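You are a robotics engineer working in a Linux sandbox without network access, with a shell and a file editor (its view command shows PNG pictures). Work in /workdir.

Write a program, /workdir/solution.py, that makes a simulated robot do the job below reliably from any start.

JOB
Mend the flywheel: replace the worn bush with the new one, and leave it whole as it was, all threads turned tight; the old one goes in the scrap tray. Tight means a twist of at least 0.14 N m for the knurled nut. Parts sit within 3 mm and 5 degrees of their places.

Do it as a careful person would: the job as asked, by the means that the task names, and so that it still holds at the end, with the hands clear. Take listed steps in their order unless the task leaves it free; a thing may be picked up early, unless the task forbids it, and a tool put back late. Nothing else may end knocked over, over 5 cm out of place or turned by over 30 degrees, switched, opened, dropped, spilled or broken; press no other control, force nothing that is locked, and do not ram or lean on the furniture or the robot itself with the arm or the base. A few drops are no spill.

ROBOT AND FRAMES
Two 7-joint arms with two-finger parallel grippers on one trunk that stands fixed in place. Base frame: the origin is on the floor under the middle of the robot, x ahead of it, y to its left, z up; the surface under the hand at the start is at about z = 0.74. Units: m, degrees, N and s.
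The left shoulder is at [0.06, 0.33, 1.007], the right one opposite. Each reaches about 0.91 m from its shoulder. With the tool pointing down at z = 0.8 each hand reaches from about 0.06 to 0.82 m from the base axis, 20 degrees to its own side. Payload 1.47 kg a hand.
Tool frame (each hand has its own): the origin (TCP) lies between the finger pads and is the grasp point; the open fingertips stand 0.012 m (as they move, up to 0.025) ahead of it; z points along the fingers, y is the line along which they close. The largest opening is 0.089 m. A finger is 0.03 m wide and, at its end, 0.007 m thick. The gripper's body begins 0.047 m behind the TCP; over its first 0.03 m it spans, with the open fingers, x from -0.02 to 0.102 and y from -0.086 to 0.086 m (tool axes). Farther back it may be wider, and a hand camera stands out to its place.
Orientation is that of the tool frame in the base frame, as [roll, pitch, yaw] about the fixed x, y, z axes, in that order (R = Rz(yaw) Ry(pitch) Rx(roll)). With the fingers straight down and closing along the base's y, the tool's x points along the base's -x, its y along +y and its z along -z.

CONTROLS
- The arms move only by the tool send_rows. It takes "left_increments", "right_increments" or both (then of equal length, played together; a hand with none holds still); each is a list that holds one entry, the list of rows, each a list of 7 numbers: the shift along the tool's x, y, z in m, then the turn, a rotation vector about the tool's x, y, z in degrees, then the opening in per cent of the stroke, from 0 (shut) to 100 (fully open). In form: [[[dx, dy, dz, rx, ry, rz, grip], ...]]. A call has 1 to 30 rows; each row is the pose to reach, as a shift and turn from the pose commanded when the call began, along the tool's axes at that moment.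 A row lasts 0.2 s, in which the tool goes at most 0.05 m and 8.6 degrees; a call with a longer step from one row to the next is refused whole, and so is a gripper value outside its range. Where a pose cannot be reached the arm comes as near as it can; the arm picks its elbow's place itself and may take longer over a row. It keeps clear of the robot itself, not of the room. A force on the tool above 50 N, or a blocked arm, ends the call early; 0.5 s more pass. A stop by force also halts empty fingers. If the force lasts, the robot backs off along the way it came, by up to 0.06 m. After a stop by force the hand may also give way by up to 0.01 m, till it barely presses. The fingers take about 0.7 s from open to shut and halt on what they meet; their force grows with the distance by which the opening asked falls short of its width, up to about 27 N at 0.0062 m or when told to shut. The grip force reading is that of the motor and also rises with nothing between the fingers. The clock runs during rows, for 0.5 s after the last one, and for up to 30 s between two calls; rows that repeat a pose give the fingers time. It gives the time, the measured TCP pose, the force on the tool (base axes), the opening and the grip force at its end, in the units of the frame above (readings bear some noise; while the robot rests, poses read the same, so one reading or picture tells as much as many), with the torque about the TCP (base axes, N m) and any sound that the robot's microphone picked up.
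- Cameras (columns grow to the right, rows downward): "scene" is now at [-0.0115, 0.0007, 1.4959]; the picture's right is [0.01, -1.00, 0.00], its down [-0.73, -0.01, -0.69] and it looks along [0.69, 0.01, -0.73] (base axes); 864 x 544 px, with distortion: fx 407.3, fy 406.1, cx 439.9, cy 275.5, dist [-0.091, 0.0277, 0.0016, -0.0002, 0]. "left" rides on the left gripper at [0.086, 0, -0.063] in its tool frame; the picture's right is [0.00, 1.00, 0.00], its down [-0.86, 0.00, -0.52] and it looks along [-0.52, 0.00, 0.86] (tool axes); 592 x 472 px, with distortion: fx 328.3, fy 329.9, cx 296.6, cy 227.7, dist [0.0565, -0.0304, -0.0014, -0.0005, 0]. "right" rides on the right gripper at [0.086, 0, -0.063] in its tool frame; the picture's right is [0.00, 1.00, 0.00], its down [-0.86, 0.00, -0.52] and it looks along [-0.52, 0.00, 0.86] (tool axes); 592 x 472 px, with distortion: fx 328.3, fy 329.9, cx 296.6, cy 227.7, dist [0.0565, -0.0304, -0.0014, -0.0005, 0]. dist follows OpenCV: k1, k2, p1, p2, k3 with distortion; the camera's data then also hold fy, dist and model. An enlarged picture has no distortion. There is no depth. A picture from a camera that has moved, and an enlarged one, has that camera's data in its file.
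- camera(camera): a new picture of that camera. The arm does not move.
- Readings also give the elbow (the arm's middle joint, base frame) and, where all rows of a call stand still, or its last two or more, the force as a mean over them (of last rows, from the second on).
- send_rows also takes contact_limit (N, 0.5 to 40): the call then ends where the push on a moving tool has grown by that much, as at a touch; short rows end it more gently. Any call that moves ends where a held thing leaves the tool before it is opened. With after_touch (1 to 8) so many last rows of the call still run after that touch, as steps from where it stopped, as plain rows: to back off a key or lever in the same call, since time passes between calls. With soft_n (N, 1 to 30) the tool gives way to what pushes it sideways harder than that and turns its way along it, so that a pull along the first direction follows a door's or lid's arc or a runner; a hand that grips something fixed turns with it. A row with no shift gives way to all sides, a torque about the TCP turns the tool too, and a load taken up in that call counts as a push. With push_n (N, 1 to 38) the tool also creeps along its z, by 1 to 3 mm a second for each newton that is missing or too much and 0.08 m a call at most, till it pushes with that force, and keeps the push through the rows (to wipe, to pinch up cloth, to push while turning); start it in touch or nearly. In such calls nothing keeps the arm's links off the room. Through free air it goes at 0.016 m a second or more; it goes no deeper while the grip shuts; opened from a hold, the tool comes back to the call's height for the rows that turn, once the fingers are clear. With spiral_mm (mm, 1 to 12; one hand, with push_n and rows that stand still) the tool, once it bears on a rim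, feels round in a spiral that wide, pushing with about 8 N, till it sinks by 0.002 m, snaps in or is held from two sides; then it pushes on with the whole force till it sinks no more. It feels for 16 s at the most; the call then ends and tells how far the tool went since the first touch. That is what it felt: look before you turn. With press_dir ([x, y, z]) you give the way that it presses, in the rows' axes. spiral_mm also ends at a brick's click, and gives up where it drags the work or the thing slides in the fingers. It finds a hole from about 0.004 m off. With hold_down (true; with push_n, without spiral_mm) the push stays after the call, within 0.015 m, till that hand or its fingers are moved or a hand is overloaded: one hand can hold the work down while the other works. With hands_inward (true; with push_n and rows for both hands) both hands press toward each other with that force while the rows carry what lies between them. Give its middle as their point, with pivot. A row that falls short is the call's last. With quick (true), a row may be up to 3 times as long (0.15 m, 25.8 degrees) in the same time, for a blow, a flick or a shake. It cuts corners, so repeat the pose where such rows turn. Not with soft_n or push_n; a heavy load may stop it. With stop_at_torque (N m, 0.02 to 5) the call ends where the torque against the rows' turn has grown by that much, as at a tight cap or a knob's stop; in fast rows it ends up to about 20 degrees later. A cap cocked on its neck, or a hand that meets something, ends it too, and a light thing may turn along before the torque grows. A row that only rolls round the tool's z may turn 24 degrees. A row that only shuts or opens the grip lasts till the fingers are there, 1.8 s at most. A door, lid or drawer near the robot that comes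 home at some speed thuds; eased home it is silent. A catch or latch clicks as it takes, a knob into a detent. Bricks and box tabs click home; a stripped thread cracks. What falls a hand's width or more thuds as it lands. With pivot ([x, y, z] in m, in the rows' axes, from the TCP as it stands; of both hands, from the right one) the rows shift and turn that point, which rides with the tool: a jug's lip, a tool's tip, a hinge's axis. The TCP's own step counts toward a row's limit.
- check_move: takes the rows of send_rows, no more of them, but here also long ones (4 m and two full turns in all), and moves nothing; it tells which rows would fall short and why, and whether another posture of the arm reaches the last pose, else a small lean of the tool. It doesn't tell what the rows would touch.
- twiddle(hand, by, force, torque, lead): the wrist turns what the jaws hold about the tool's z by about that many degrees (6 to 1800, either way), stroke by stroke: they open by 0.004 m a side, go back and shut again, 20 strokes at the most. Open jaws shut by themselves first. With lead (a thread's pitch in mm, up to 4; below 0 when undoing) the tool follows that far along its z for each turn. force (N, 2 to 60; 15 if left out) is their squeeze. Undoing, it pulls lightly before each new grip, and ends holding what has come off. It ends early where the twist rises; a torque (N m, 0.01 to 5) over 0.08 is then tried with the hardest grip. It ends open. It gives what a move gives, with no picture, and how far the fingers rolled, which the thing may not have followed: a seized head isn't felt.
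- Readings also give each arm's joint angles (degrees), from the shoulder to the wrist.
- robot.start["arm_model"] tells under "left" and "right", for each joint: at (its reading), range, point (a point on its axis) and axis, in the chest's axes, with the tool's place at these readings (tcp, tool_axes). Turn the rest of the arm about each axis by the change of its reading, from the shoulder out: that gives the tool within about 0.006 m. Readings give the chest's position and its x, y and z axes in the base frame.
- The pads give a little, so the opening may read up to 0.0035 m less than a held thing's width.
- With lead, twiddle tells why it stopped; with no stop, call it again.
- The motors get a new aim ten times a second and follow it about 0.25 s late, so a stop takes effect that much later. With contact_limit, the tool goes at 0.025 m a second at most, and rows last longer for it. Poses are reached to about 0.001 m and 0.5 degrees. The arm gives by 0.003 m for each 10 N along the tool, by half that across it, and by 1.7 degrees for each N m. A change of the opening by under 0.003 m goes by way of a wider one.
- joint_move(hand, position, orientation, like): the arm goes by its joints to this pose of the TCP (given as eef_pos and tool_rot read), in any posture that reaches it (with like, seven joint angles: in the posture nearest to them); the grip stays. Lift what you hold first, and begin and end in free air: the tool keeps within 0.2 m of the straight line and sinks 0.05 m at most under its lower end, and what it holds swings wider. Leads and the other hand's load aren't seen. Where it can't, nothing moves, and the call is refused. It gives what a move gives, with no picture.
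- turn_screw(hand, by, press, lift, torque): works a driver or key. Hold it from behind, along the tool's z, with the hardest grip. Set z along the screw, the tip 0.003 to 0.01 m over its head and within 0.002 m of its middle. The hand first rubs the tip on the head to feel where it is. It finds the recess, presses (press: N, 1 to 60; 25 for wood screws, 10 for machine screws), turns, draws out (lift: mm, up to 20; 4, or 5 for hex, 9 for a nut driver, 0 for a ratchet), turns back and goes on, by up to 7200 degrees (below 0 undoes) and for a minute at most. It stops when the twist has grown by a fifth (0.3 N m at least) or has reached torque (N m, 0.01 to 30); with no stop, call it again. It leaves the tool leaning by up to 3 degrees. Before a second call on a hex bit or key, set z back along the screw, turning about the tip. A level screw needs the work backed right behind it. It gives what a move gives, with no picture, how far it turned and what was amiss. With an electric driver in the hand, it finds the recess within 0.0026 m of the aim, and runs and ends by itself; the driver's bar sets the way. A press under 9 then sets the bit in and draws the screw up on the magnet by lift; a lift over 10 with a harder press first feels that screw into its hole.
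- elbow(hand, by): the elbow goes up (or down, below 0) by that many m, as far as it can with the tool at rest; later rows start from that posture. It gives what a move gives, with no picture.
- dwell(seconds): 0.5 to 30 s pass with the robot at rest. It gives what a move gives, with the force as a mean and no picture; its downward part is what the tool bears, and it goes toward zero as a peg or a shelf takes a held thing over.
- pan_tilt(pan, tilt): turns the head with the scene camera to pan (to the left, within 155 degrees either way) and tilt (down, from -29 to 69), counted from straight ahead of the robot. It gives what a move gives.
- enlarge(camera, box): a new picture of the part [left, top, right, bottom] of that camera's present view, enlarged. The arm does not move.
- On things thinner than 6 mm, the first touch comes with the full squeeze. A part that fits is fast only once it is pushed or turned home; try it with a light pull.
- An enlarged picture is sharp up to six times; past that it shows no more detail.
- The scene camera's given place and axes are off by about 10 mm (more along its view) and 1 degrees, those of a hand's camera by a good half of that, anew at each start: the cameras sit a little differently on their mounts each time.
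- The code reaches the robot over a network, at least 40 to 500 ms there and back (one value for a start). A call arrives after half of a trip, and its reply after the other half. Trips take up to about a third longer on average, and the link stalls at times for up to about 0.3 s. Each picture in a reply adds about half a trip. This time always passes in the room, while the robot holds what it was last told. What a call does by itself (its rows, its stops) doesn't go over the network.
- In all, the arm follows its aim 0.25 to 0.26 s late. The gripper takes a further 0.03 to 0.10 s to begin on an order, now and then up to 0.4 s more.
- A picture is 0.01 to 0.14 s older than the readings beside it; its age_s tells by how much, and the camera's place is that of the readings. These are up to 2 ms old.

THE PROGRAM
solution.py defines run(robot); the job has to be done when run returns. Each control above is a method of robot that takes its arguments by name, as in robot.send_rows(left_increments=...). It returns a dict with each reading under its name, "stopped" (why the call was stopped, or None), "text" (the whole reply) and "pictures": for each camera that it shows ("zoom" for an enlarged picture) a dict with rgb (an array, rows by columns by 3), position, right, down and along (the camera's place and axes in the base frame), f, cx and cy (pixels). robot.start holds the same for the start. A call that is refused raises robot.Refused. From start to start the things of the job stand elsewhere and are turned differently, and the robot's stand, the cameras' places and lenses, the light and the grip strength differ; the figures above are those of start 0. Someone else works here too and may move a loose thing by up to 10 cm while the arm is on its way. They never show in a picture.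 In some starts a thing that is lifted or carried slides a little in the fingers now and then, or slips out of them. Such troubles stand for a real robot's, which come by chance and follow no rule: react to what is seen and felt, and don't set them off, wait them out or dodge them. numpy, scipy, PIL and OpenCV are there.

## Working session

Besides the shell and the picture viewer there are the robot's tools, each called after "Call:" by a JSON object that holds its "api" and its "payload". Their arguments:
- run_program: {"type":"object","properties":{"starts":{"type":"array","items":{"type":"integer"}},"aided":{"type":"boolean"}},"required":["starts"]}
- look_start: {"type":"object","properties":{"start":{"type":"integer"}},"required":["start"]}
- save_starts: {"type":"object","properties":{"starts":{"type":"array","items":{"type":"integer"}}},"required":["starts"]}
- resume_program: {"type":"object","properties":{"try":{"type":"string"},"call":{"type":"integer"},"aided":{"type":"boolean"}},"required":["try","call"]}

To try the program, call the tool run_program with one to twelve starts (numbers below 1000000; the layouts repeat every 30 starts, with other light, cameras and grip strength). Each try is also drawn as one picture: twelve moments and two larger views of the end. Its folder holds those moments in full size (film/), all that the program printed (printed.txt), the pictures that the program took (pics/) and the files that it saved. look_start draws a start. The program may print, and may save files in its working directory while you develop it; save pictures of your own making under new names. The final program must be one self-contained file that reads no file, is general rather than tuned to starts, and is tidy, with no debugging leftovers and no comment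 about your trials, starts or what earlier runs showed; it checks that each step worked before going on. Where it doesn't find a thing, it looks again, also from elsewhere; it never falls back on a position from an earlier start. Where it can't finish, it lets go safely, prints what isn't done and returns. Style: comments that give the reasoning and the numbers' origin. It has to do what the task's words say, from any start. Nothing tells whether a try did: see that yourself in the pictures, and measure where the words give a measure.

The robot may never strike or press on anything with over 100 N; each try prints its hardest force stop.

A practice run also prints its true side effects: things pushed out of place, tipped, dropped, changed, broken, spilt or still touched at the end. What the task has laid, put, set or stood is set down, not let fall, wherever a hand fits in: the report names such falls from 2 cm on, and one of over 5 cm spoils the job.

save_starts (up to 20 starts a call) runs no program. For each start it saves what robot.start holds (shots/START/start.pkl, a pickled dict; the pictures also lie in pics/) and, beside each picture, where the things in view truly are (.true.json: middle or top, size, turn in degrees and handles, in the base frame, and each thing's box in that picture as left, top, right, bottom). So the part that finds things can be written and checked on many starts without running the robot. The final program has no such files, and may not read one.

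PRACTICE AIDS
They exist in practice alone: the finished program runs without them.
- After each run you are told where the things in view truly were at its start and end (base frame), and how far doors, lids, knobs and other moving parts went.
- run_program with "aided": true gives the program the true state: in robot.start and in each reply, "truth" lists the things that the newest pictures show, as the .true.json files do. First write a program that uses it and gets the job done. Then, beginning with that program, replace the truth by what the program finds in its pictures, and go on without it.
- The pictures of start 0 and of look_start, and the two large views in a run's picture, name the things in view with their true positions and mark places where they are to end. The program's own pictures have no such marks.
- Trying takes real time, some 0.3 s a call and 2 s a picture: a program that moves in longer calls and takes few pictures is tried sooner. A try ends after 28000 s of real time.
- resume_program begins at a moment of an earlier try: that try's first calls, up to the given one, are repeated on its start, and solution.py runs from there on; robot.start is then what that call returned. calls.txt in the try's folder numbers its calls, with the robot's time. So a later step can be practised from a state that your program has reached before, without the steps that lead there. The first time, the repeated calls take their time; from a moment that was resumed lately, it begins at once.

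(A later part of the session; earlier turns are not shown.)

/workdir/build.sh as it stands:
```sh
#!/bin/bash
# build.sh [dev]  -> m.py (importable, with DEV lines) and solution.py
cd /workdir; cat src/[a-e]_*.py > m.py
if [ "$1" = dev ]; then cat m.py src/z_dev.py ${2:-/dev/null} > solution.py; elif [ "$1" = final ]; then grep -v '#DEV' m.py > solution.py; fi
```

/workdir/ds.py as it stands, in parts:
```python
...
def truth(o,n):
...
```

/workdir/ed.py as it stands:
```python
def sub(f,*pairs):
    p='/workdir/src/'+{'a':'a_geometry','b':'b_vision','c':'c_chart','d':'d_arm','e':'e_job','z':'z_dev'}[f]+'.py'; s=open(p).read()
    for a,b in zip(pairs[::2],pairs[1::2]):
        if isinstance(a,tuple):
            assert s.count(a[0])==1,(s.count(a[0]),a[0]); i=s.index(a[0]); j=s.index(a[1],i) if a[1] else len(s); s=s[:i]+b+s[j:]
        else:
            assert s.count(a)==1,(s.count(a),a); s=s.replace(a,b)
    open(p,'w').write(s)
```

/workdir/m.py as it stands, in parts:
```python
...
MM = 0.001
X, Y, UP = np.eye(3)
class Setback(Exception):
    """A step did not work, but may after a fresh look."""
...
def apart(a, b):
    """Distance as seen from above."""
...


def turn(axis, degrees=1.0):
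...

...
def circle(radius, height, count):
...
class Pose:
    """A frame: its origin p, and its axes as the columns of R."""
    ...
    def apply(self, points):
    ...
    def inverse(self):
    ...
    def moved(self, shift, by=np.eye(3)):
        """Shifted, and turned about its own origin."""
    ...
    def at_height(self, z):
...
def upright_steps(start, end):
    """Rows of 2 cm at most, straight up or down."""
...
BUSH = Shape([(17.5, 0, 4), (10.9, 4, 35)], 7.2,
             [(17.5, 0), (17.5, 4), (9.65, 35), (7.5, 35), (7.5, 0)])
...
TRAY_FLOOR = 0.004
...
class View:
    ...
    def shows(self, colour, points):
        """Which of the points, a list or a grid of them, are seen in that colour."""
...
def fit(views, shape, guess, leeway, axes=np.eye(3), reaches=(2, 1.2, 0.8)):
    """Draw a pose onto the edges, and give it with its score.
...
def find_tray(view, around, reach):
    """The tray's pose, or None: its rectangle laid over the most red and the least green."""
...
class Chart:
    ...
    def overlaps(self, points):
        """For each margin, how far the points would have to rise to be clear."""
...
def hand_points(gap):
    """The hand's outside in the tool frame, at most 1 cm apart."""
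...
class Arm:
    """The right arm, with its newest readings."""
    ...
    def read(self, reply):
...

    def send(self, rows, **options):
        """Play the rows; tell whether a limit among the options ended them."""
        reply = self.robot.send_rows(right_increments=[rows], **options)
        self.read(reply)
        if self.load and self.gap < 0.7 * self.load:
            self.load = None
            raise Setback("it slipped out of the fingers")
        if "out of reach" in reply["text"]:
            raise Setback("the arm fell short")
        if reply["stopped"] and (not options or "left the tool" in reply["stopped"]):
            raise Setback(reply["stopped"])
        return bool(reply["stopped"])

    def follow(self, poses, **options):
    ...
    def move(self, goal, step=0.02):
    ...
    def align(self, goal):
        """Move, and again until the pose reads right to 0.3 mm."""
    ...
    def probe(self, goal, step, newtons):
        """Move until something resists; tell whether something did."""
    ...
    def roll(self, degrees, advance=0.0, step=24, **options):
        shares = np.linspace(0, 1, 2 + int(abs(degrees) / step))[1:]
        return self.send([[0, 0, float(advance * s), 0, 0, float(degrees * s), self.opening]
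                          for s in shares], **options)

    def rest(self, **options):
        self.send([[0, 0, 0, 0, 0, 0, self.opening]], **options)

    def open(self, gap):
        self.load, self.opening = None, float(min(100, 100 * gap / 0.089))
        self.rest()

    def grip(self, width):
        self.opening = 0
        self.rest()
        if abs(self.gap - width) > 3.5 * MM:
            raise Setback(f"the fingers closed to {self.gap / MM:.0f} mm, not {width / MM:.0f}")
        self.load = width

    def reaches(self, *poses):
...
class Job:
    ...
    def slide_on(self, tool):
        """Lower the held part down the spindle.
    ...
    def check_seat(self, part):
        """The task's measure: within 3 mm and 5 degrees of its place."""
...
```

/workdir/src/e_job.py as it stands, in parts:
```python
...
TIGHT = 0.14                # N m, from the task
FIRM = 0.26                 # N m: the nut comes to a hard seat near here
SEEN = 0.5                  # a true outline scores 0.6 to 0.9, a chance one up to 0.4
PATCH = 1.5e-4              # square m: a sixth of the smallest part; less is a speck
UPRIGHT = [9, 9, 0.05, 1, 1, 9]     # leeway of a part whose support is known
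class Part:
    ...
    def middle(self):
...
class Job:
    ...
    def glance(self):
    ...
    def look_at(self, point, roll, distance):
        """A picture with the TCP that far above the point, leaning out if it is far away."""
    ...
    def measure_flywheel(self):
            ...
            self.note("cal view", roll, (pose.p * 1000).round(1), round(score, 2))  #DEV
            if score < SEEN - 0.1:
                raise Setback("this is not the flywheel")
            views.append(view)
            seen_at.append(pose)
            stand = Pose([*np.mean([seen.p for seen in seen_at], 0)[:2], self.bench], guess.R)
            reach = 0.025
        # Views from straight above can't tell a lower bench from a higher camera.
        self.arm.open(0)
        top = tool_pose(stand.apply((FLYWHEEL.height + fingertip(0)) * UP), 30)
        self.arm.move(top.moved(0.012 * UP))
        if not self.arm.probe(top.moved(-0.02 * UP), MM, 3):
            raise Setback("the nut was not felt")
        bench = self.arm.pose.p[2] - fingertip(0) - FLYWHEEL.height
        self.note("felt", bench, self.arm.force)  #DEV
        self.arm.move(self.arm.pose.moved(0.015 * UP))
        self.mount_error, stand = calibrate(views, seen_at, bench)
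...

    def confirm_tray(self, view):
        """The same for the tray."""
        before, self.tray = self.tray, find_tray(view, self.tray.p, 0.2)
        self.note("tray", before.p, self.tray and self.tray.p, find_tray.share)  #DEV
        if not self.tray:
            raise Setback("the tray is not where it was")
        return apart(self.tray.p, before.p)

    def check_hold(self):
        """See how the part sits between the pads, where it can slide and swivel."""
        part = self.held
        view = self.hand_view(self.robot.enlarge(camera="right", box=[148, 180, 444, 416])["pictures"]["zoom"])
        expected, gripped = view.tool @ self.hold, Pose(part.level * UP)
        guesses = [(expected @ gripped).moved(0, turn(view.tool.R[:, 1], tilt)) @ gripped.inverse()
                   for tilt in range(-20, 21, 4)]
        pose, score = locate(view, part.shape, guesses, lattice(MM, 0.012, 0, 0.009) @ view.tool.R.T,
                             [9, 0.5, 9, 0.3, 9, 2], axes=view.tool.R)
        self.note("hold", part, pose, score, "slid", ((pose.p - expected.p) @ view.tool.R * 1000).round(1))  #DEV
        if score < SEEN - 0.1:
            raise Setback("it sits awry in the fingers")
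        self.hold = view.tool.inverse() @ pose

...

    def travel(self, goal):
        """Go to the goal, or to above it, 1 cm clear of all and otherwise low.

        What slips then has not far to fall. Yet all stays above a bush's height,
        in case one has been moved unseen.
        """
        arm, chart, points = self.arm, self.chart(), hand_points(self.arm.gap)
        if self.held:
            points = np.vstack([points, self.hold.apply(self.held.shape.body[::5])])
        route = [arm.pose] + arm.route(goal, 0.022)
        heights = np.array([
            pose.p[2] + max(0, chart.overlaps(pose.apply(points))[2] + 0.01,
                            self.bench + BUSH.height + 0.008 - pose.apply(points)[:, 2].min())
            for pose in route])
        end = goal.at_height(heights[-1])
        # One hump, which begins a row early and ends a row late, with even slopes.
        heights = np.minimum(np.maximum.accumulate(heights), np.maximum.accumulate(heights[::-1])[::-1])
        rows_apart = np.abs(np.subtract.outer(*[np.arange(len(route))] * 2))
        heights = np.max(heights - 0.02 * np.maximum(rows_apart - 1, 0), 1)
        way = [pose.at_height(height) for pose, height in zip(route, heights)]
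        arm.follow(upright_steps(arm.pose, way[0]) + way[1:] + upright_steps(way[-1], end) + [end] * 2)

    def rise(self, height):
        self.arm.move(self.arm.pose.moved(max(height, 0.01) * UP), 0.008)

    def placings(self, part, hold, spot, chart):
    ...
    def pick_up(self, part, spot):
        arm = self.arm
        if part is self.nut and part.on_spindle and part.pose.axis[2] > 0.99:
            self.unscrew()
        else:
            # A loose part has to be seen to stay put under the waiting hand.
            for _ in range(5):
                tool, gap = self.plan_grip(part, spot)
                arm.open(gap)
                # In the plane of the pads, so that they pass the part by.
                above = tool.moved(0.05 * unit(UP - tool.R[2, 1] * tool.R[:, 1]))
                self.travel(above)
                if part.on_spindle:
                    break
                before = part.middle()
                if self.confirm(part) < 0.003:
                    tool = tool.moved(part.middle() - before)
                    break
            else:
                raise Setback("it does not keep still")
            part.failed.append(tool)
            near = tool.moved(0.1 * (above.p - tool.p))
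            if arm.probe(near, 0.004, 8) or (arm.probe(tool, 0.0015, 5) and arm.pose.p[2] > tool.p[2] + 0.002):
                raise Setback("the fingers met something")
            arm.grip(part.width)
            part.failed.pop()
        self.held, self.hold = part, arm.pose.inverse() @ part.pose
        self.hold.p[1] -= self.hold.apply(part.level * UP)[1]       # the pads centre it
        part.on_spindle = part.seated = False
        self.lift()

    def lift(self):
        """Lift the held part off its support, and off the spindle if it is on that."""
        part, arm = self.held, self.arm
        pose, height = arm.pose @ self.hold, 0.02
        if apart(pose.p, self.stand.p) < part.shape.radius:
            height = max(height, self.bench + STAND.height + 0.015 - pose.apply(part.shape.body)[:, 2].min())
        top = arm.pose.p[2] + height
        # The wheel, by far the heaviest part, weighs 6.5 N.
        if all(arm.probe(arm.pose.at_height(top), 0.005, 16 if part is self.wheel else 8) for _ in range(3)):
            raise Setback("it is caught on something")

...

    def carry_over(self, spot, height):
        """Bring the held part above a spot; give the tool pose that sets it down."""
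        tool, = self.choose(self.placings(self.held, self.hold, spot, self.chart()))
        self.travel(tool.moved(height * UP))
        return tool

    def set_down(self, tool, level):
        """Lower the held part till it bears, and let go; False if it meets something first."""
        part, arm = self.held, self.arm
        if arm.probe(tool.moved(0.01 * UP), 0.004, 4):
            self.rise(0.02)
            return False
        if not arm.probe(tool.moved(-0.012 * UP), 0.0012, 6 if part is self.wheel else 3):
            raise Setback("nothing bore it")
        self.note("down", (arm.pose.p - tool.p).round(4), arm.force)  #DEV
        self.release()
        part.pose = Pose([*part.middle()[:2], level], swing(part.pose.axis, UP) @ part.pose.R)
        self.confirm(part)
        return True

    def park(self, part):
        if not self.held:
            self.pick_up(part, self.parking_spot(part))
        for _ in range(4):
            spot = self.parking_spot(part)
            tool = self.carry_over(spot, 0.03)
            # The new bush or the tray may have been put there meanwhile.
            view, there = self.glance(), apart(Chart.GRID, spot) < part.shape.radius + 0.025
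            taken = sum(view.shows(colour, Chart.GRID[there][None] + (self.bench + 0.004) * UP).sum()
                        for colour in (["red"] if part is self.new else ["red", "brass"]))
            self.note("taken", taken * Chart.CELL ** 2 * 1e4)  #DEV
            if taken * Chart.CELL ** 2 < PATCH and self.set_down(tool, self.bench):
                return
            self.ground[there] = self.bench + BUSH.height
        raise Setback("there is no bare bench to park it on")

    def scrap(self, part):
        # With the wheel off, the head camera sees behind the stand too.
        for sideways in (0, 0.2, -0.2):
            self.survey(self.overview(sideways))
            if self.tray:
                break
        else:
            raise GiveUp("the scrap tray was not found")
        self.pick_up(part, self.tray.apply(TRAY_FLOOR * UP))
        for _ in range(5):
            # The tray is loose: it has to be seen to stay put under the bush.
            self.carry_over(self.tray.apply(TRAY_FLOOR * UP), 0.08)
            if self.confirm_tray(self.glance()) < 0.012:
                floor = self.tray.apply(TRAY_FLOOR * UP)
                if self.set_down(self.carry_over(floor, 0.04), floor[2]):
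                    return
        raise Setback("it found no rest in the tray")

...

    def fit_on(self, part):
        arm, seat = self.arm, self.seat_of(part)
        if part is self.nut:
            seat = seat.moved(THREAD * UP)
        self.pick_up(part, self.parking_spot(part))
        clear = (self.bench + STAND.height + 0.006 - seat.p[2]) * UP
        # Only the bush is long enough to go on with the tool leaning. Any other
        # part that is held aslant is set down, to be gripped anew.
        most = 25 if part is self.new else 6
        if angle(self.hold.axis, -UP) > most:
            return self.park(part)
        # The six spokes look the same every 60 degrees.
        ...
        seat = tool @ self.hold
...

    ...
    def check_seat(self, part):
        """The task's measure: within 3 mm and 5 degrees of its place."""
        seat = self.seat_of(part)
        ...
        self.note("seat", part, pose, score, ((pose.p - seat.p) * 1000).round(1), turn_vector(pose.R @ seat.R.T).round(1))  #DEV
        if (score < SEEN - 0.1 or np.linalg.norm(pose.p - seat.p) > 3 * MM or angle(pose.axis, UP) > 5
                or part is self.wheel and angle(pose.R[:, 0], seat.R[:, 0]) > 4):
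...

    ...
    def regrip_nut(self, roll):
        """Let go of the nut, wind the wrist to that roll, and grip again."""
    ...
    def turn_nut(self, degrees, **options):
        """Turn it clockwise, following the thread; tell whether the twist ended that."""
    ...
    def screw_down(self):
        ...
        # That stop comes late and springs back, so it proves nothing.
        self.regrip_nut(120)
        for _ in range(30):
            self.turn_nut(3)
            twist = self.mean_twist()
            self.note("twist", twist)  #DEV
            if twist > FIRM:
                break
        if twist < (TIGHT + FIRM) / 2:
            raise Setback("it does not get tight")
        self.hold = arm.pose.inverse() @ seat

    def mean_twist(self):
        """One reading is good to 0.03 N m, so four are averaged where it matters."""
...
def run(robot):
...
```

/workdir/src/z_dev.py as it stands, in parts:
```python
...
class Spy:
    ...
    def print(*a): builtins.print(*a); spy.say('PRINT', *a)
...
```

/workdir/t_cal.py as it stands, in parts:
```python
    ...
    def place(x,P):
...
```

```bash
cd /workdir; cat > /tmp/e2.py <<'EOF'
from ed import sub
sub('d',
'''    def send(self, rows, **options):''','''    def send(self, rows, may_fall_short=False, **options):''',
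'''        if "out of reach" in reply["text"]:
            raise Setback("the arm fell short")
        if reply["stopped"] and (not options or "left the tool" in reply["stopped"]):''',
'''        if "out of reach" in reply["text"] and not may_fall_short:
            raise Setback("the arm fell short")
        if reply["stopped"] and (not options or "left the tool" in reply["stopped"]):''',
'''        shares = np.linspace(0, 1, 2 + int(abs(degrees) / step))[1:]
''','''        """Turn about the tool's axis, as far as the last joint allows."""
        shares = np.linspace(0, 1, 2 + int(abs(degrees) / step))[1:]
''',
'''                          for s in shares], **options)''','''                          for s in shares], may_fall_short=True, **options)''',
'''    def rest(self, **options):
        self.send([[0, 0, 0, 0, 0, 0, self.opening]], **options)
''','''    def rest(self, **options):
        self.send([[0, 0, 0, 0, 0, 0, self.opening]], **options)

    def set_fingers(self, gap):
        # The rows after the first allow for a gripper that begins 0.5 s late. No stop
        # counts here: closing on nothing can be taken for a loss.
        self.load, self.opening = None, float(min(100, 100 * gap / 0.089))
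        for rows in (1, 3):
            self.read(self.robot.send_rows(right_increments=[[[0, 0, 0, 0, 0, 0, self.opening]] * rows]))
''',
('    def open(self, gap):','        if abs(self.gap - width)'),'''    def grip(self, width):
        self.set_fingers(0)
''')
import re
p='/workdir/src/e_job.py'; s=open(p).read(); s=s.replace('arm.open(','arm.set_fingers('); open(p,'w').write(s)
sub('e',
('    def travel(self, goal):','    def rise(self, height):'),
'''    def travel(self, goal):
        """Go to the goal, or to above it, clear of all and otherwise low.

        All stays above a bush's height, in case one has been moved unseen. A load
        may slide 15 mm in the fingers, so it gets more room and goes by feel.
        """
        arm, chart, points = self.arm, self.chart(), hand_points(self.arm.gap)
        if self.held:
            points = np.vstack([points, self.hold.apply(self.held.shape.body[::5])])
        route = [arm.pose] + arm.route(goal, 0.022)
        heights = np.array([
            pose.p[2] + max(0, chart.overlaps(pose.apply(points))[2] + (HEADROOM if self.held else 0.01),
                            self.bench + BUSH.height + 0.008 - pose.apply(points)[:, 2].min())
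            for pose in route])
        end = goal.at_height(heights[-1])
        # One hump, which begins a row early and ends a row late, with even slopes.
        heights = np.minimum(np.maximum.accumulate(heights), np.maximum.accumulate(heights[::-1])[::-1])
        rows_apart = np.abs(np.subtract.outer(*[np.arange(len(route))] * 2))
        heights = np.max(heights - 0.02 * np.maximum(rows_apart - 1, 0), 1)
        way = [pose.at_height(height) for pose, height in zip(route, heights)]
        way = upright_steps(arm.pose, way[0]) + way[1:] + upright_steps(way[-1], end) + [end] * 2
        if arm.follow(way, **({"contact_limit": 8} if self.held else {})):
            raise Setback("it met something on the way")

''',
'PATCH = 1.5e-4','HEADROOM = 0.018            # under a carried part\nPATCH = 1.5e-4',
'STAND.height + 0.015 - pose','STAND.height + HEADROOM - pose',
'''                # In the plane of the pads, so that they pass the part by.
''','''                part.failed.append(tool)        # till it has worked
                # In the plane of the pads, so that they pass the part by.
''',
'''                    tool = tool.moved(part.middle() - before)
                    break
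''','''                    tool = tool.moved(part.middle() - before)
                    break
                part.failed.pop()
''',
'''            part.failed.append(tool)
            near =''','''            near =''',
'''            arm.grip(part.width)
            part.failed.pop()
''','''            arm.grip(part.width)
            part.failed.clear()
''',
'''            self.rise(0.02)
            return False
''','''            self.rise(0.02)
            self.check_hold()
            return False
''',
('            self.carry_over(self.tray.apply(TRAY_FLOOR * UP), 0.08)','    def fit_on(self, part):'),
'''            tool = self.carry_over(self.tray.apply(TRAY_FLOOR * UP))
            before, self.tray = self.tray, find_tray(self.glance(), self.tray.p, 0.2)
            self.note("tray", before.p, self.tray and self.tray.p, find_tray.share, self.robot.truth.get("scrap tray", {}).get("centre"))  #DEV
            if not self.tray:
                raise Setback("the tray is not where it was")
            if apart(self.tray.p, before.p) < 0.008 and self.set_down(tool, self.bench + TRAY_FLOOR):
                return
        raise Setback("it found no rest in the tray")

    def inspect(self, part):
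        """See at the end that the worn bush is still there, with the tray's red round it."""
        self.arm.set_fingers(0.089)
        around = circle(0.026, 0, 24) + [*part.middle()[:2], self.bench + TRAY_FLOOR]
        for roll in (30, 120, 230):     # the flywheel may be in the way
            view = self.look_at(part.middle(), roll, 0.1)
            _, score = fit([view], BUSH, part.pose, UPRIGHT)
            self.note("inspect", score, view.shows("red", around).mean())  #DEV
            if score > SEEN and view.shows("red", around).mean() > 0.4:
                self.inspected = True
                return
        self.tray = None
        raise Setback("it is no longer seen in the tray")

''',
('    def confirm_tray(self, view):','    def check_hold(self):'),'',
'def carry_over(self, spot, height):','def carry_over(self, spot):',
'self.travel(tool.moved(height * UP))','self.travel(tool.moved(0.03 * UP))',
'self.carry_over(spot, 0.03)','self.carry_over(spot)',
'''        """The task's measure: within 3 mm and 5 degrees of its place."""''',
'''        """The task's measure: within 3 mm and 5 degrees. The spindle itself centres the part."""''',
'np.linalg.norm(pose.p - seat.p) > 3 * MM or','pose.p[2] > seat.p[2] + 3 * MM or',
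('        self.regrip_nut(120)\n','        self.hold = arm.pose.inverse() @ seat'),
'''        self.regrip_nut(120)
        twist = 0
        for _ in range(30):     # the pads may first roll over a ridge of the knurl
            self.turn_nut(3)
            twist = max(twist, self.mean_twist())
            self.note("twist", twist)  #DEV
            if twist > FIRM:
                break
        if twist < (TIGHT + FIRM) / 2:
            raise Setback("it does not get tight")
''')
EOF
PYTHONPATH=. python /tmp/e2.py && ./build.sh dev && python -c "import m"; cat > lg.sh <<'EOF'
#!/bin/bash
# lg.sh run... : condensed log
for d in "$@"; do echo "== $d"; grep -E "PRINT|!!|FAIL|REFUSED|hunt|spiral|Error|DONE" $d/log.txt | grep -v "torque grew" | cut -c1-${W:-150}; done
EOF
chmod +x lg.sh
```

```text
(no output)
```

Call:
{"api": "run_program", "payload": {"starts": [7,11,27,32,59,26,5,48], "aided": true}}

```text
start 7: the program ran to its end; ended at 729 s after 377 calls; force stops 0; side effects: none; picture: runs/025_start7/film.png
truly, at the start (base frame, m): new bush middle [0.746, -0.039, 0.757], turned -32.0 degrees; spoked wheel middle [0.717, -0.153, 0.804], turned -90.0 degrees; clutch ring middle [0.717, -0.153, 0.824], turned -90.0 degrees; knurled nut middle [0.717, -0.153, 0.836], turned -90.0 degrees; scrap top [0.712, 0.063, 0.744], turned -164.0 degrees
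truly, at the end (base frame, m): new bush middle [0.717, -0.152, 0.802], turned -41.0 degrees; spoked wheel middle [0.717, -0.152, 0.804], turned -90.0 degrees; clutch ring middle [0.717, -0.153, 0.824], turned -100.0 degrees; knurled nut middle [0.717, -0.153, 0.836], turned -89.0 degrees; worn bush middle [0.712, 0.061, 0.761], turned -135.0 degrees; scrap top [0.712, 0.063, 0.744], turned -164.0 degrees
wheel: the fingers closed to 0 mm, not 42
The flywheel is mended.

start 11: the program ran to its end; ended at 634 s after 338 calls; force stops 0; side effects: none; picture: runs/025_start11/film.png
truly, at the start (base frame, m): new bush middle [0.496, -0.062, 0.757], turned -79.0 degrees; spoked wheel middle [0.617, -0.203, 0.804], turned -90.0 degrees; clutch ring middle [0.617, -0.203, 0.824], turned -90.0 degrees; knurled nut middle [0.617, -0.203, 0.836], turned -90.0 degrees; scrap top [0.7, -0.023, 0.744], turned -71.0 degrees; form slice middle [0.519, 0.177, 0.75], turned -94.0 degrees; finial middle [0.627, 0.092, 0.751], turned -90.0 degrees; form slice middle [0.624, 0.177, 0.75], turned -87.0 degrees; form slice middle [0.514, 0.297, 0.75], turned -85.0 degrees; scrap tray middle [0.7, -0.023, 0.751], turned -71.0 degrees
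truly, at the end (base frame, m): new bush middle [0.617, -0.203, 0.802], turned -96.0 degrees; spoked wheel middle [0.616, -0.203, 0.804], turned -90.0 degrees; clutch ring middle [0.617, -0.203, 0.824], turned -81.0 degrees; knurled nut middle [0.617, -0.203, 0.836], turned -99.0 degrees; worn bush middle [0.702, -0.024, 0.761], turned -61.0 degrees; scrap top [0.7, -0.023, 0.744], turned -71.0 degrees
The flywheel is mended.

start 27: the program ran to its end; ended at 815 s after 417 calls; force stops 0; side effects: none; picture: runs/025_start27/film.png
truly, at the start (base frame, m): new bush middle [0.655, -0.047, 0.757], turned -78.0 degrees; spoked wheel middle [0.667, -0.153, 0.804], turned -90.0 degrees; clutch ring middle [0.667, -0.153, 0.824], turned -90.0 degrees; knurled nut middle [0.667, -0.153, 0.836], turned -90.0 degrees; scrap top [0.488, -0.051, 0.744], turned 174.0 degrees; scrap tray middle [0.488, -0.051, 0.751], turned 174.0 degrees; form slice middle [0.569, 0.227, 0.75], turned -94.0 degrees
truly, at the end (base frame, m): new bush middle [0.667, -0.153, 0.802], turned -136.0 degrees; spoked wheel middle [0.667, -0.153, 0.804], turned -89.0 degrees; clutch ring middle [0.667, -0.153, 0.824], turned -93.0 degrees; knurled nut middle [0.667, -0.153, 0.836], turned -98.0 degrees; worn bush middle [0.489, -0.055, 0.761], turned -150.0 degrees; scrap top [0.488, -0.051, 0.744], turned 174.0 degrees
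clutch ring: it would not go down the spindle
clutch ring: it slipped out of the fingers
knurled nut: the fingers closed to 0 mm, not 40
The flywheel is mended.

start 32: the program ran to its end; ended at 743 s after 343 calls; force stops 0; side effects: none; picture: runs/025_start32/film.png
truly, at the start (base frame, m): new bush middle [0.484, -0.061, 0.757], turned -157.0 degrees; spoked wheel middle [0.617, -0.053, 0.804], turned -90.0 degrees; clutch ring middle [0.617, -0.053, 0.824], turned -90.0 degrees; knurled nut middle [0.617, -0.053, 0.836], turned -90.0 degrees; scrap top [0.55, 0.126, 0.744], turned 102.0 degrees; scrap tray middle [0.55, 0.126, 0.751], turned 102.0 degrees; form slice middle [0.519, 0.327, 0.75], turned -94.0 degrees; finial middle [0.627, 0.242, 0.751], turned -90.0 degrees; form slice middle [0.624, 0.327, 0.75], turned -87.0 degrees; form slice middle [0.514, 0.447, 0.75], turned -85.0 degrees
truly, at the end (base frame, m): new bush middle [0.617, -0.053, 0.802], turned 110.0 degrees; spoked wheel middle [0.617, -0.052, 0.804], turned -90.0 degrees; clutch ring middle [0.617, -0.053, 0.824], turned -80.0 degrees; knurled nut middle [0.617, -0.053, 0.836], turned -140.0 degrees; worn bush middle [0.554, 0.125, 0.761], turned -75.0 degrees; scrap top [0.55, 0.126, 0.744], turned 102.0 degrees; form slice middle [0.514, 0.447, 0.75], turned -85.0 degrees; form slice middle [0.519, 0.327, 0.75], turned -94.0 degrees
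The flywheel is mended.

start 59: the program ran to its end; ended at 782 s after 383 calls; force stops 0; side effects: none; picture: runs/025_start59/film.png
truly, at the start (base frame, m): new bush middle [0.582, 0.03, 0.757], turned 121.0 degrees; spoked wheel middle [0.717, -0.103, 0.804], turned -90.0 degrees; clutch ring middle [0.717, -0.103, 0.824], turned -90.0 degrees; knurled nut middle [0.717, -0.103, 0.836], turned -90.0 degrees; scrap top [0.591, -0.11, 0.744], turned 54.0 degrees; scrap tray middle [0.591, -0.11, 0.751], turned 54.0 degrees; form slice middle [0.619, 0.277, 0.75], turned -94.0 degrees; finial middle [0.727, 0.192, 0.751], turned -90.0 degrees; form slice middle [0.724, 0.277, 0.75], turned -87.0 degrees
truly, at the end (base frame, m): new bush middle [0.717, -0.103, 0.802], turned 90.0 degrees; spoked wheel middle [0.718, -0.102, 0.804], turned -90.0 degrees; clutch ring middle [0.717, -0.103, 0.824], turned -90.0 degrees; knurled nut middle [0.717, -0.103, 0.836], turned 7.0 degrees; worn bush middle [0.598, -0.113, 0.761], turned -91.0 degrees; scrap top [0.591, -0.11, 0.744], turned 54.0 degrees
knurled nut: it slipped out of the fingers
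wheel: it would not go down the spindle
The flywheel is mended.

start 26: the program ran to its end; ended at 656 s after 351 calls; force stops 0; side effects: none; picture: runs/025_start26/film.png
truly, at the start (base frame, m): new bush middle [0.685, 0.008, 0.757], turned 67.0 degrees; spoked wheel middle [0.667, -0.103, 0.804], turned -90.0 degrees; clutch ring middle [0.667, -0.103, 0.824], turned -90.0 degrees; knurled nut middle [0.667, -0.103, 0.836], turned -90.0 degrees; scrap top [0.539, -0.034, 0.744], turned -64.0 degrees; scrap tray middle [0.539, -0.034, 0.751], turned -64.0 degrees; form slice middle [0.569, 0.277, 0.75], turned -94.0 degrees; finial middle [0.677, 0.192, 0.751], turned -90.0 degrees; form slice middle [0.674, 0.277, 0.75], turned -87.0 degrees; form slice middle [0.564, 0.397, 0.75], turned -85.0 degrees
truly, at the end (base frame, m): new bush middle [0.667, -0.102, 0.802], turned -2.0 degrees; spoked wheel middle [0.666, -0.102, 0.804], turned -90.0 degrees; clutch ring middle [0.667, -0.103, 0.824], turned -89.0 degrees; knurled nut middle [0.667, -0.103, 0.836], turned -82.0 degrees; worn bush middle [0.542, -0.031, 0.761], turned 150.0 degrees; scrap top [0.539, -0.034, 0.744], turned -64.0 degrees
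The flywheel is mended.

start 5: the program ran to its end; ended at 818 s after 362 calls; force stops 0; side effects: none; picture: runs/025_start5/film.png
truly, at the start (base frame, m): new bush middle [0.564, -0.164, 0.757], turned 122.0 degrees; spoked wheel middle [0.717, -0.153, 0.804], turned -90.0 degrees; clutch ring middle [0.717, -0.153, 0.824], turned -90.0 degrees; knurled nut middle [0.717, -0.153, 0.836], turned -90.0 degrees; scrap top [0.641, -0.002, 0.744], turned 178.0 degrees; scrap tray middle [0.641, -0.002, 0.751], turned 178.0 degrees
truly, at the end (base frame, m): new bush middle [0.717, -0.153, 0.802], turned -165.0 degrees; spoked wheel middle [0.717, -0.153, 0.804], turned -90.0 degrees; clutch ring middle [0.717, -0.152, 0.824], turned -91.0 degrees; knurled nut middle [0.717, -0.153, 0.836], turned -152.0 degrees; worn bush middle [0.64, -0.006, 0.761], turned -150.0 degrees; scrap top [0.641, -0.002, 0.744], turned 178.0 degrees
new bush: it is not where it was expected
The flywheel is mended.

start 48: the program ran to its end; ended at 619 s after 341 calls; force stops 0; side effects: none; picture: runs/025_start48/film.png
truly, at the start (base frame, m): new bush middle [0.458, 0.079, 0.757], turned -122.0 degrees; spoked wheel middle [0.617, -0.053, 0.804], turned -90.0 degrees; clutch ring middle [0.617, -0.053, 0.824], turned -90.0 degrees; knurled nut middle [0.617, -0.053, 0.836], turned -90.0 degrees; scrap top [0.607, 0.094, 0.744], turned 64.0 degrees; form slice middle [0.519, 0.327, 0.75], turned -94.0 degrees; finial middle [0.627, 0.242, 0.751], turned -90.0 degrees; scrap tray middle [0.607, 0.094, 0.751], turned 64.0 degrees; form slice middle [0.624, 0.327, 0.75], turned -87.0 degrees; form slice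 middle [0.514, 0.447, 0.75], turned -85.0 degrees; form slice middle [0.627, 0.447, 0.75], turned -93.0 degrees; form slice middle [0.736, 0.327, 0.75], turned -95.0 degrees
truly, at the end (base frame, m): new bush middle [0.617, -0.053, 0.802], turned 148.0 degrees; spoked wheel middle [0.616, -0.053, 0.804], turned -90.0 degrees; clutch ring middle [0.617, -0.053, 0.824], turned -81.0 degrees; knurled nut middle [0.617, -0.053, 0.836], turned -96.0 degrees; worn bush middle [0.61, 0.098, 0.761], turned -74.0 degrees; scrap top [0.607, 0.094, 0.744], turned 64.0 degrees; form slice middle [0.514, 0.447, 0.75], turned -85.0 degrees
The flywheel is mended.
```

```bash
cd /workdir; for s in 7 27 59; do echo == $s; grep -B7 -A4 "PRINT.*: " runs/025_start$s/log.txt | grep -vE "option|turned -3" | cut -c1-150; done; grep -h '!!' runs/025_*/log.txt | grep -vE "torque grew|left the tool" | cut -c1-200
```

```text
== 7
[186 367.0] hold new bush [ 0.7178 -0.1541  0.8721] tilt 0.0 q 0.85 ERR [ 0.8 -0.1  0.1] true tilt 0 slid [-0.4 -0.1  0.5]
[191 378.4] slide [ 0.1 -0.3 -0. ]
[195 383.6] seat new bush [ 0.7173 -0.1528  0.8005] tilt 0.3 q 0.65 ERR [ 0.3 -0.8 -1.5] true tilt 0 [-0.1  0.1 -0.9] [ 0.1  0.2 -0. ]
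[195 383.6] STEP fit_on wheel
[200 390.5] confirm wheel [0.501  0.0696 0.7559] tilt 0.2 q 0.64 ERR [ 0.  -0.4 -0.1] true tilt 0
[204 398.2] PRINT wheel: the fingers closed to 0 mm, not 42
[215 415.9] hunt wheel [0.4422 0.0361 0.7559] tilt 8.3 q 0.46 ERR [ 1.2 -1.9 -0.1] true tilt 0
[222 454.8] hunt wheel [0.4409 0.0378 0.7556] tilt 0.5 q 0.67 ERR [-0.1 -0.2 -0.4] true tilt 0
[222 454.8] STEP fit_on wheel
== 27
[238 469.2] slide [0.  0.5 4.7]
[239 477.1]   !! send_rows ['the right tool went since the first touch: [-0.0004, -0.0012, -0.0006]', 'stopped in row 1 (right hand): it sank and bear
[239 477.1] spiral [-0.6 -0.8  4.4] [-0.69 -0.61  7.12]
[240 478.3] slide [-0.2 -0.5  4.4]
[241 485.8]   !! send_rows ['the right tool went since the first touch: [-0.0006, -0.0007, -0.0011]', 'stopped in row 1 (right hand): it sank and bear
[241 485.8] spiral [-0.5 -0.8  3.4] [-1.37  0.04  7.2 ]
[242 486.9] slide [-0.3 -0.7  3.5]
[242 486.9] PRINT clutch ring: it would not go down the spindle
[246 498.0] taken 0.0
[248 502.7] down [ 0.0001 -0.0006  0.0039] [-0.9  0.3  0.1]
[252 507.3] confirm clutch ring [ 0.5704 -0.28    0.7438] tilt 0.0 q 0.87 ERR [ 0.4  0.  -0.2] true tilt 0
[252 507.3] STEP fit_on clutch ring
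[257 511.3] confirm clutch ring [ 0.5703 -0.2802  0.7438] tilt 0.0 q 0.85 ERR [ 0.3 -0.2 -0.2] true tilt 0
[264 523.1]   !! send_rows ['stopped in row 3 (right hand): the held thing left the tool; the commanded pose is now the measured one'] [-8, 22, 14, 11
[264 523.1] PRINT clutch ring: it slipped out of the fingers
[275 541.6] hunt clutch ring [ 0.5699 -0.2807  0.7432] tilt 0.8 q 0.85 ERR [ 0.9 -0.7 -0.8] true tilt 0
[275 541.6] STEP fit_on clutch ring
[280 559.3] confirm clutch ring [ 0.5698 -0.2808  0.7432] tilt 1.0 q 0.87 ERR [ 0.8 -0.8 -0.8] true tilt 0
[288 578.5] hold clutch ring [ 0.6686 -0.1516  0.8596] tilt 0.5 q 0.65 ERR [ 0.6  0.4 -0.4] true tilt 0 slid [ 0.3  0.  -0.4]
[292 585.9] slide [-0.8 -0.2 -0. ]
[296 590.9] seat clutch ring [ 0.6675 -0.1527  0.8235] tilt 1.2 q 0.80 ERR [ 0.5  0.3 -0.5] true tilt 0 [ 0.   0.1 -0.3] [-0.  -1.2 -0. ]
[296 590.9] STEP fit_on knurled nut
[301 596.6] confirm knurled nut [ 0.5113 -0.1888  0.7478] tilt 0.3 q 0.88 ERR [ 0.3  0.2 -0.2] true tilt 0
[305 603.9] PRINT knurled nut: the fingers closed to 0 mm, not 40
[316 622.0] hunt knurled nut [ 0.4537 -0.1769  0.7472] tilt 1.1 q 0.82 ERR [ 0.7 -0.9 -0.8] true tilt 0
[323 648.8] hunt knurled nut [ 0.4538 -0.176   0.7476] tilt 0.6 q 0.82 ERR [ 0.8  0.  -0.4] true tilt 0
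[323 648.8] STEP fit_on knurled nut
== 59
[103 204.3]   !! send_rows ['stopped in row 5 (right hand): the held thing left the tool; the commanded pose is now the measured one'] [-3, 44, 27, 72
[103 204.3] PRINT knurled nut: it slipped out of the fingers
[114 222.0] hunt knurled nut [ 0.6948 -0.1417  0.8081] tilt 18.5 q 0.80 ERR [-0.2 -0.7  0.1] true tilt 18
[114 222.0] STEP park knurled nut
[119 240.0] confirm knurled nut [ 0.6949 -0.1414  0.8081] tilt 17.9 q 0.52 ERR [-0.1 -0.4  0.1] true tilt 18
--
[239 481.1] slide [ 0.5 -0.1  1.5]
[240 485.7]   !! send_rows ['the right tool went since the first touch: [0.0014, 0.0004, 0.0]', 'stopped in row 1 (right hand): it sank and bears agai
[240 485.7] spiral [1.8 0.4 1.6] [-0.22 -0.5   1.84]
[241 487.1] slide [2.  0.4 1.6]
[242 492.9]   !! send_rows ['the right tool went since the first touch: [-0.0018, -0.0007, 0.0001]', 'stopped in row 1 (right hand): it sank and bears
[242 492.9] spiral [ 0.3 -0.6  1.4] [-0.38 -0.54  1.19]
[243 494.3] slide [ 0.5 -0.4  1.4]
[243 494.3] PRINT wheel: it would not go down the spindle
[246 510.8]   !! send_rows ['stopped in row 16 (right hand): the held thing left the tool; the commanded pose is now the measured one'] [21, 35, 26, 9
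[257 528.2] hunt wheel [0.5036 0.0604 0.7556] tilt 0.6 q 0.59 ERR [ 0.6  0.4 -0.4] true tilt 0
[257 528.2] STEP fit_on wheel
[216 432.2]   !! send_rows ['the right tool went since the first touch: [-0.0007, -0.0011, 0.0]', 'stopped in row 1 (right hand): it sank and bears again, or is held from two sides; the commanded pose
[239 477.1]   !! send_rows ['the right tool went since the first touch: [-0.0004, -0.0012, -0.0006]', 'stopped in row 1 (right hand): it sank and bears again, or is held from two sides; the commanded 
[241 485.8]   !! send_rows ['the right tool went since the first touch: [-0.0006, -0.0007, -0.0011]', 'stopped in row 1 (right hand): it sank and bears again, or is held from two sides; the commanded 
[240 485.7]   !! send_rows ['the right tool went since the first touch: [0.0014, 0.0004, 0.0]', 'stopped in row 1 (right hand): it sank and bears again, or is held from two sides; the commanded pose i
[242 492.9]   !! send_rows ['the right tool went since the first touch: [-0.0018, -0.0007, 0.0001]', 'stopped in row 1 (right hand): it sank and bears again, or is held from two sides; the commanded p
[258 528.2]   !! check_move ['right hand would fall short: row 14, 15 (row 14: joint 7 at its end (1 is at the shoulder); short by 0.001 m and 11.0 degrees; another posture of the arm reaches the last
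[277 598.0]   !! send_rows ['the right tool went since the first touch: [0.0001, -0.0015, -0.029]', 'stopped in row 1 (right hand): it sank and bears again, or is held from two sides; the commanded po
[223 454.8]   !! check_move ['right hand would fall short: row 14 (row 14: joint 7 at its end (1 is at the shoulder); short by 0.0 m and 7.0 degrees; another posture of the arm reaches the last pose)'
```

```bash
cd /workdir; cat > /tmp/e3.py <<'EOF'
from ed import sub
sub('e',
'''        tool = seat @ self.hold.inverse()
        arm.align(tool.moved(clear))
        self.slide_on(tool)
''','''        arm.align((seat @ self.hold.inverse()).moved(clear))
        self.slide_on(seat)
''',
('    def slide_on(self, tool):','    def check_seat(self, part):'),
'''    def slide_on(self, seat):
        """Lower the held part down the spindle.

        At each touch the hand gives way, which centres the part a little. Where that
        gains nothing, the part bears on a shoulder, or it has slid in the fingers.
        """
        arm, part = self.arm, self.held
        feel_round = functools.partial(arm.rest, push_n=10, spiral_mm=4)
        remedies = [feel_round, self.check_hold, feel_round]
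        # On top of the spindle's tip the nut is only 2 mm above the thread's start.
        home = seat.p[2] + (1.1 if part is self.nut else 2.5) * MM
        while (arm.pose @ self.hold).p[2] > home:
            before, tool = arm.pose.p, seat @ self.hold.inverse()
            arm.probe(Pose([*before[:2], tool.p[2] - 0.003], tool.R), 0.002, 8 if part is self.wheel else 5)
            self.note("slide", ((arm.pose.p - tool.p) * 1000).round(1))  #DEV
            if (arm.pose @ self.hold).p[2] > home and arm.pose.p[2] > before[2] - MM:
                if not remedies:
                    raise Setback("it would not go down the spindle")
                remedies.pop()()

''',
'arm.set_fingers(arm.gap + 0.016 if arm.load else arm.gap)','''if arm.opening == 0:
            arm.set_fingers(arm.gap + 0.016)''')
EOF
PYTHONPATH=. python /tmp/e3.py
cat > src/x_drop.py <<'EOF'
DROPS=4; P=0.45; TILT=0.5; ONLY=None
_travel=Job.travel; _follow=Arm.follow; _st={}
def travel(self,goal):
    if 'rng' not in _st: _st['rng']=np.random.default_rng(int(abs(self.robot.start['right_eef_pos'][0])*1e4)+int(abs(self.robot.start['left_eef_pos'][1])*1e8)); _st['n']=0
    g=_st['rng']; a=self.arm
    if not(self.held and _st['n']<DROPS and (not ONLY or self.held.name in ONLY) and g.random()<P): return _travel(self,goal)
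    def follow(poses,**o):
        del a.follow
        k=g.integers(1,len(poses)); a.follow(poses[:k],**o); t=0
        if g.random()<TILT:
            t=g.choice([-1,1])*(g.uniform(25,45) if self.held is not self.wheel else g.uniform(5,15)); up=a.pose.moved(0.02*UP); tl=up@Pose(R=turn(Y,t))
            if a.reaches(tl) and self.chart().overlaps(tl.apply(hand_points(0.06)))[1]<0: a.move(up); a.move(tl)
            else: t=0
        _st['n']+=1; print('INJECT',self.held.name,a.pose.p.round(3),round(t))
        a.set_fingers(a.gap+0.008); a.move(a.pose.moved(0.03*UP))
        if t: a.move(up.moved(0.03*UP))
        a.set_fingers(0)
        raise Setback('it slipped (injected)')
    a.follow=follow
    _travel(self,goal)
Job.travel=travel
EOF
./build.sh dev src/x_drop.py && python -c "import solution"
```

```text
(no output)
```

Call:
{"api": "run_program", "payload": {"starts": [101,102,103,104,106,110], "aided": true}}

```text
start 101: the program ran to its end; ended at 1342 s after 553 calls; force stops 0; side effects: df finial tipped; df finial was pushed out of place; picture: runs/026_start101/film.png
truly, at the start (base frame, m): new bush middle [0.496, -0.062, 0.757], turned -79.0 degrees; spoked wheel middle [0.617, -0.203, 0.804], turned -90.0 degrees; clutch ring middle [0.617, -0.203, 0.824], turned -90.0 degrees; knurled nut middle [0.617, -0.203, 0.836], turned -90.0 degrees; scrap top [0.7, -0.023, 0.744], turned -71.0 degrees; form slice middle [0.519, 0.177, 0.75], turned -94.0 degrees; finial middle [0.627, 0.092, 0.751], turned -90.0 degrees; form slice middle [0.624, 0.177, 0.75], turned -87.0 degrees; form slice middle [0.514, 0.297, 0.75], turned -85.0 degrees; scrap tray middle [0.7, -0.023, 0.751], turned -71.0 degrees
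truly, at the end (base frame, m): new bush middle [0.617, -0.203, 0.802], turned -9.0 degrees; spoked wheel middle [0.431, -0.302, 0.756], turned -91.0 degrees; clutch ring middle [0.529, -0.07, 0.744], turned 56.0 degrees; knurled nut middle [0.469, -0.165, 0.76], turned -150.0 degrees; worn bush middle [0.706, -0.017, 0.761], turned -76.0 degrees; scrap top [0.701, -0.022, 0.744], turned -71.0 degrees
INJECT knurled nut [ 0.46  -0.17   0.811] 0
knurled nut: it slipped (injected)
new bush: it is not where it was expected
INJECT new bush [ 0.581 -0.047  0.82 ] 0
new bush: it slipped (injected)
INJECT new bush [ 0.59  -0.134  0.873] 0
new bush: it slipped (injected)
INJECT new bush [ 0.617 -0.176  0.895] 0
new bush: it slipped (injected)
new bush: it slipped out of the fingers
knurled nut: it is not where it was expected
Stopped: the knurled nut was not found.
Not done: the wheel is not in its seat; the clutch ring is not in its seat; the knurled nut is not in its seat.

start 102: the program ran to its end; ended at 1020 s after 497 calls; force stops 0; side effects: bw worn was dropped, not set down; picture: runs/026_start102/film.png
truly, at the start (base frame, m): new bush middle [0.556, 0.104, 0.757], turned 178.0 degrees; spoked wheel middle [0.667, -0.053, 0.804], turned -90.0 degrees; clutch ring middle [0.667, -0.053, 0.824], turned -90.0 degrees; knurled nut middle [0.667, -0.053, 0.836], turned -90.0 degrees; scrap top [0.535, -0.025, 0.744], turned -44.0 degrees; form slice middle [0.569, 0.327, 0.75], turned -94.0 degrees; finial middle [0.677, 0.242, 0.751], turned -90.0 degrees; scrap tray middle [0.535, -0.025, 0.751], turned -44.0 degrees; form slice middle [0.564, 0.447, 0.75], turned -85.0 degrees; form slice middle [0.675, 0.327, 0.75], turned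 -87.0 degrees
truly, at the end (base frame, m): new bush middle [0.667, -0.053, 0.802], turned 180.0 degrees; spoked wheel middle [0.667, -0.052, 0.804], turned -90.0 degrees; clutch ring middle [0.667, -0.053, 0.824], turned -9.0 degrees; knurled nut middle [0.667, -0.053, 0.836], turned -91.0 degrees; worn bush middle [0.529, -0.001, 0.758], turned -67.0 degrees; scrap top [0.536, -0.029, 0.744], turned -44.0 degrees; form slice middle [0.564, 0.447, 0.75], turned -85.0 degrees
INJECT clutch ring [ 0.531 -0.116  0.847] -32
clutch ring: it slipped (injected)
INJECT worn bush [ 0.613 -0.04   0.861] 0
worn bush: it slipped (injected)
worn bush: the fingers met something
worn bush: the fingers closed to 34 mm, not 22
INJECT worn bush [ 0.53  -0.022  0.845] -42
worn bush: it slipped (injected)
INJECT wheel [ 0.668 -0.052  0.897] 0
wheel: it slipped (injected)
The flywheel is mended.

start 103: the program ran to its end; ended at 778 s after 305 calls; force stops 0; side effects: none; picture: runs/026_start103/film.png
truly, at the start (base frame, m): new bush middle [0.727, -0.095, 0.757], turned 18.0 degrees; spoked wheel middle [0.667, -0.153, 0.804], turned -90.0 degrees; clutch ring middle [0.667, -0.153, 0.824], turned -90.0 degrees; knurled nut middle [0.667, -0.153, 0.836], turned -90.0 degrees; scrap top [0.649, 0.032, 0.744], turned 154.0 degrees; form slice middle [0.569, 0.227, 0.75], turned -94.0 degrees; scrap tray middle [0.649, 0.032, 0.751], turned 154.0 degrees; finial middle [0.677, 0.142, 0.751], turned -90.0 degrees; form slice middle [0.564, 0.347, 0.75], turned -85.0 degrees; form slice middle [0.674, 0.227, 0.75], turned -87.0 degrees
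truly, at the end (base frame, m): new bush middle [0.727, -0.095, 0.757], turned 18.0 degrees; spoked wheel middle [0.462, 0.062, 0.756], turned -75.0 degrees; clutch ring middle [0.521, -0.211, 0.744], turned -15.0 degrees; knurled nut middle [0.513, -0.116, 0.76], turned 33.0 degrees; worn bush middle [0.667, -0.152, 0.802], turned -90.0 degrees; scrap top [0.649, 0.032, 0.744], turned 154.0 degrees
INJECT knurled nut [ 0.598 -0.138  0.877] 25
knurled nut: it slipped (injected)
knurled nut: it is not where it was expected
INJECT wheel [0.462 0.06  0.826] 0
wheel: it slipped (injected)
Stopped: the knurled nut was not found.
Not done: the new bush is not in its seat; the wheel is not in its seat; the clutch ring is not in its seat; the knurled nut is not in its seat; the worn bush is not in the scrap tray.

start 104: the program ran to its end; ended at 1070 s after 487 calls; force stops 0; side effects: none; picture: runs/026_start104/film.png
truly, at the start (base frame, m): new bush middle [0.545, 0.038, 0.757], turned 172.0 degrees; spoked wheel middle [0.617, -0.103, 0.804], turned -90.0 degrees; clutch ring middle [0.617, -0.103, 0.824], turned -90.0 degrees; knurled nut middle [0.617, -0.103, 0.836], turned -90.0 degrees; scrap top [0.682, -0.005, 0.744], turned -56.0 degrees; form slice middle [0.519, 0.277, 0.75], turned -94.0 degrees; finial middle [0.627, 0.192, 0.751], turned -90.0 degrees; form slice middle [0.625, 0.277, 0.75], turned -87.0 degrees; scrap tray middle [0.682, -0.005, 0.751], turned -56.0 degrees; form slice middle [0.514, 0.397, 0.75], turned -85.0 degrees
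truly, at the end (base frame, m): new bush middle [0.617, -0.103, 0.802], turned -120.0 degrees; spoked wheel middle [0.618, -0.103, 0.804], turned -90.0 degrees; clutch ring middle [0.617, -0.103, 0.824], turned 121.0 degrees; knurled nut middle [0.617, -0.103, 0.836], turned -82.0 degrees; worn bush middle [0.671, 0.004, 0.761], turned 163.0 degrees; scrap top [0.682, -0.005, 0.744], turned -56.0 degrees; form slice middle [0.514, 0.397, 0.75], turned -85.0 degrees
INJECT clutch ring [ 0.519 -0.148  0.87 ] -39
clutch ring: it slipped (injected)
clutch ring: it sits awry in the fingers
INJECT wheel [ 0.554 -0.049  0.889] 0
wheel: it slipped (injected)
INJECT wheel [ 0.536 -0.026  0.868] 0
wheel: it slipped (injected)
INJECT worn bush [0.674 0.003 0.822] 0
worn bush: it slipped (injected)
wheel: it is not where it was expected
The flywheel is mended.

start 106: the program ran to its end; ended at 968 s after 473 calls; force stops 0; side effects: none; picture: runs/026_start106/film.png
truly, at the start (base frame, m): new bush middle [0.47, -0.216, 0.757], turned 134.0 degrees; spoked wheel middle [0.617, -0.203, 0.804], turned -90.0 degrees; clutch ring middle [0.617, -0.203, 0.824], turned -90.0 degrees; knurled nut middle [0.617, -0.203, 0.836], turned -90.0 degrees; scrap top [0.579, -0.076, 0.744], turned -76.0 degrees; form slice middle [0.519, 0.177, 0.75], turned -94.0 degrees; finial middle [0.627, 0.092, 0.751], turned -90.0 degrees; scrap tray middle [0.579, -0.076, 0.751], turned -76.0 degrees; form slice middle [0.624, 0.177, 0.75], turned -87.0 degrees; form slice middle [0.514, 0.297, 0.75], turned -85.0 degrees; form slice middle [0.627, 0.297, 0.75], turned -93.0 degrees; form slice middle [0.736, 0.177, 0.75], turned -95.0 degrees
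truly, at the end (base frame, m): new bush middle [0.617, -0.203, 0.802], turned -31.0 degrees; spoked wheel middle [0.616, -0.202, 0.804], turned -91.0 degrees; clutch ring middle [0.617, -0.203, 0.824], turned 166.0 degrees; knurled nut middle [0.617, -0.203, 0.836], turned -48.0 degrees; worn bush middle [0.577, -0.063, 0.758], turned 151.0 degrees; scrap top [0.579, -0.075, 0.744], turned -76.0 degrees
INJECT worn bush [ 0.597 -0.124  0.853] 0
worn bush: it slipped (injected)
INJECT new bush [ 0.582 -0.207  0.894] 0
new bush: it slipped (injected)
INJECT clutch ring [ 0.584 -0.183  0.901] 26
clutch ring: it slipped (injected)
INJECT clutch ring [ 0.55  -0.18   0.852] 0
clutch ring: it slipped (injected)
The flywheel is mended.

start 110: the program ran to its end; ended at 1396 s after 526 calls; force stops 0; side effects: bw worn was dropped, not set down; picture: runs/026_start110/film.png
truly, at the start (base frame, m): new bush middle [0.578, 0.135, 0.757], turned -56.0 degrees; spoked wheel middle [0.617, -0.103, 0.804], turned -90.0 degrees; clutch ring middle [0.617, -0.103, 0.824], turned -90.0 degrees; knurled nut middle [0.617, -0.103, 0.836], turned -90.0 degrees; scrap top [0.68, 0.041, 0.744], turned -99.0 degrees; form slice middle [0.519, 0.277, 0.75], turned -94.0 degrees; finial middle [0.627, 0.192, 0.751], turned -90.0 degrees; form slice middle [0.625, 0.277, 0.75], turned -87.0 degrees; scrap tray middle [0.68, 0.041, 0.751], turned -99.0 degrees; form slice middle [0.514, 0.397, 0.75], turned -85.0 degrees; form slice middle [0.627, 0.397, 0.75], turned -93.0 degrees; form slice middle [0.736, 0.277, 0.75], turned -95.0 degrees
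truly, at the end (base frame, m): new bush middle [0.578, 0.135, 0.757], turned -56.0 degrees; spoked wheel middle [0.48, -0.26, 0.756], turned -105.0 degrees; clutch ring middle [0.46, -0.12, 0.744], turned -90.0 degrees; knurled nut middle [0.48, -0.02, 0.748], turned -89.0 degrees; worn bush middle [0.675, -0.006, 0.754], turned -155.0 degrees; scrap top [0.687, 0.069, 0.744], turned -110.0 degrees; form slice middle [0.514, 0.397, 0.75], turned -85.0 degrees
INJECT worn bush [ 0.636 -0.05   0.882] 0
worn bush: it slipped (injected)
worn bush: the hand can't get there
worn bush: the hand can't get there
worn bush: the hand can't get there
worn bush: the hand can't get there
worn bush: the hand can't get there
worn bush: the hand can't get there
worn bush: the hand can't get there
worn bush: the hand can't get there
worn bush: the hand can't get there
worn bush: the hand can't get there
worn bush: the hand can't get there
worn bush: the hand can't get there
worn bush: the hand can't get there
worn bush: the hand can't get there
worn bush: the hand can't get there
worn bush: the hand can't get there
worn bush: the hand can't get there
worn bush: the hand can't get there
worn bush: the hand can't get there
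worn bush: the hand can't get there
worn bush: the hand can't get there
worn bush: the hand can't get there
worn bush: the hand can't get there
worn bush: the hand can't get there
worn bush: the hand can't get there
worn bush: the hand can't get there
Stopped: too many setbacks.
Not done: the new bush is not in its seat; the wheel is not in its seat; the clutch ring is not in its seat; the knurled nut is not in its seat; the worn bush is not in the scrap tray.
```

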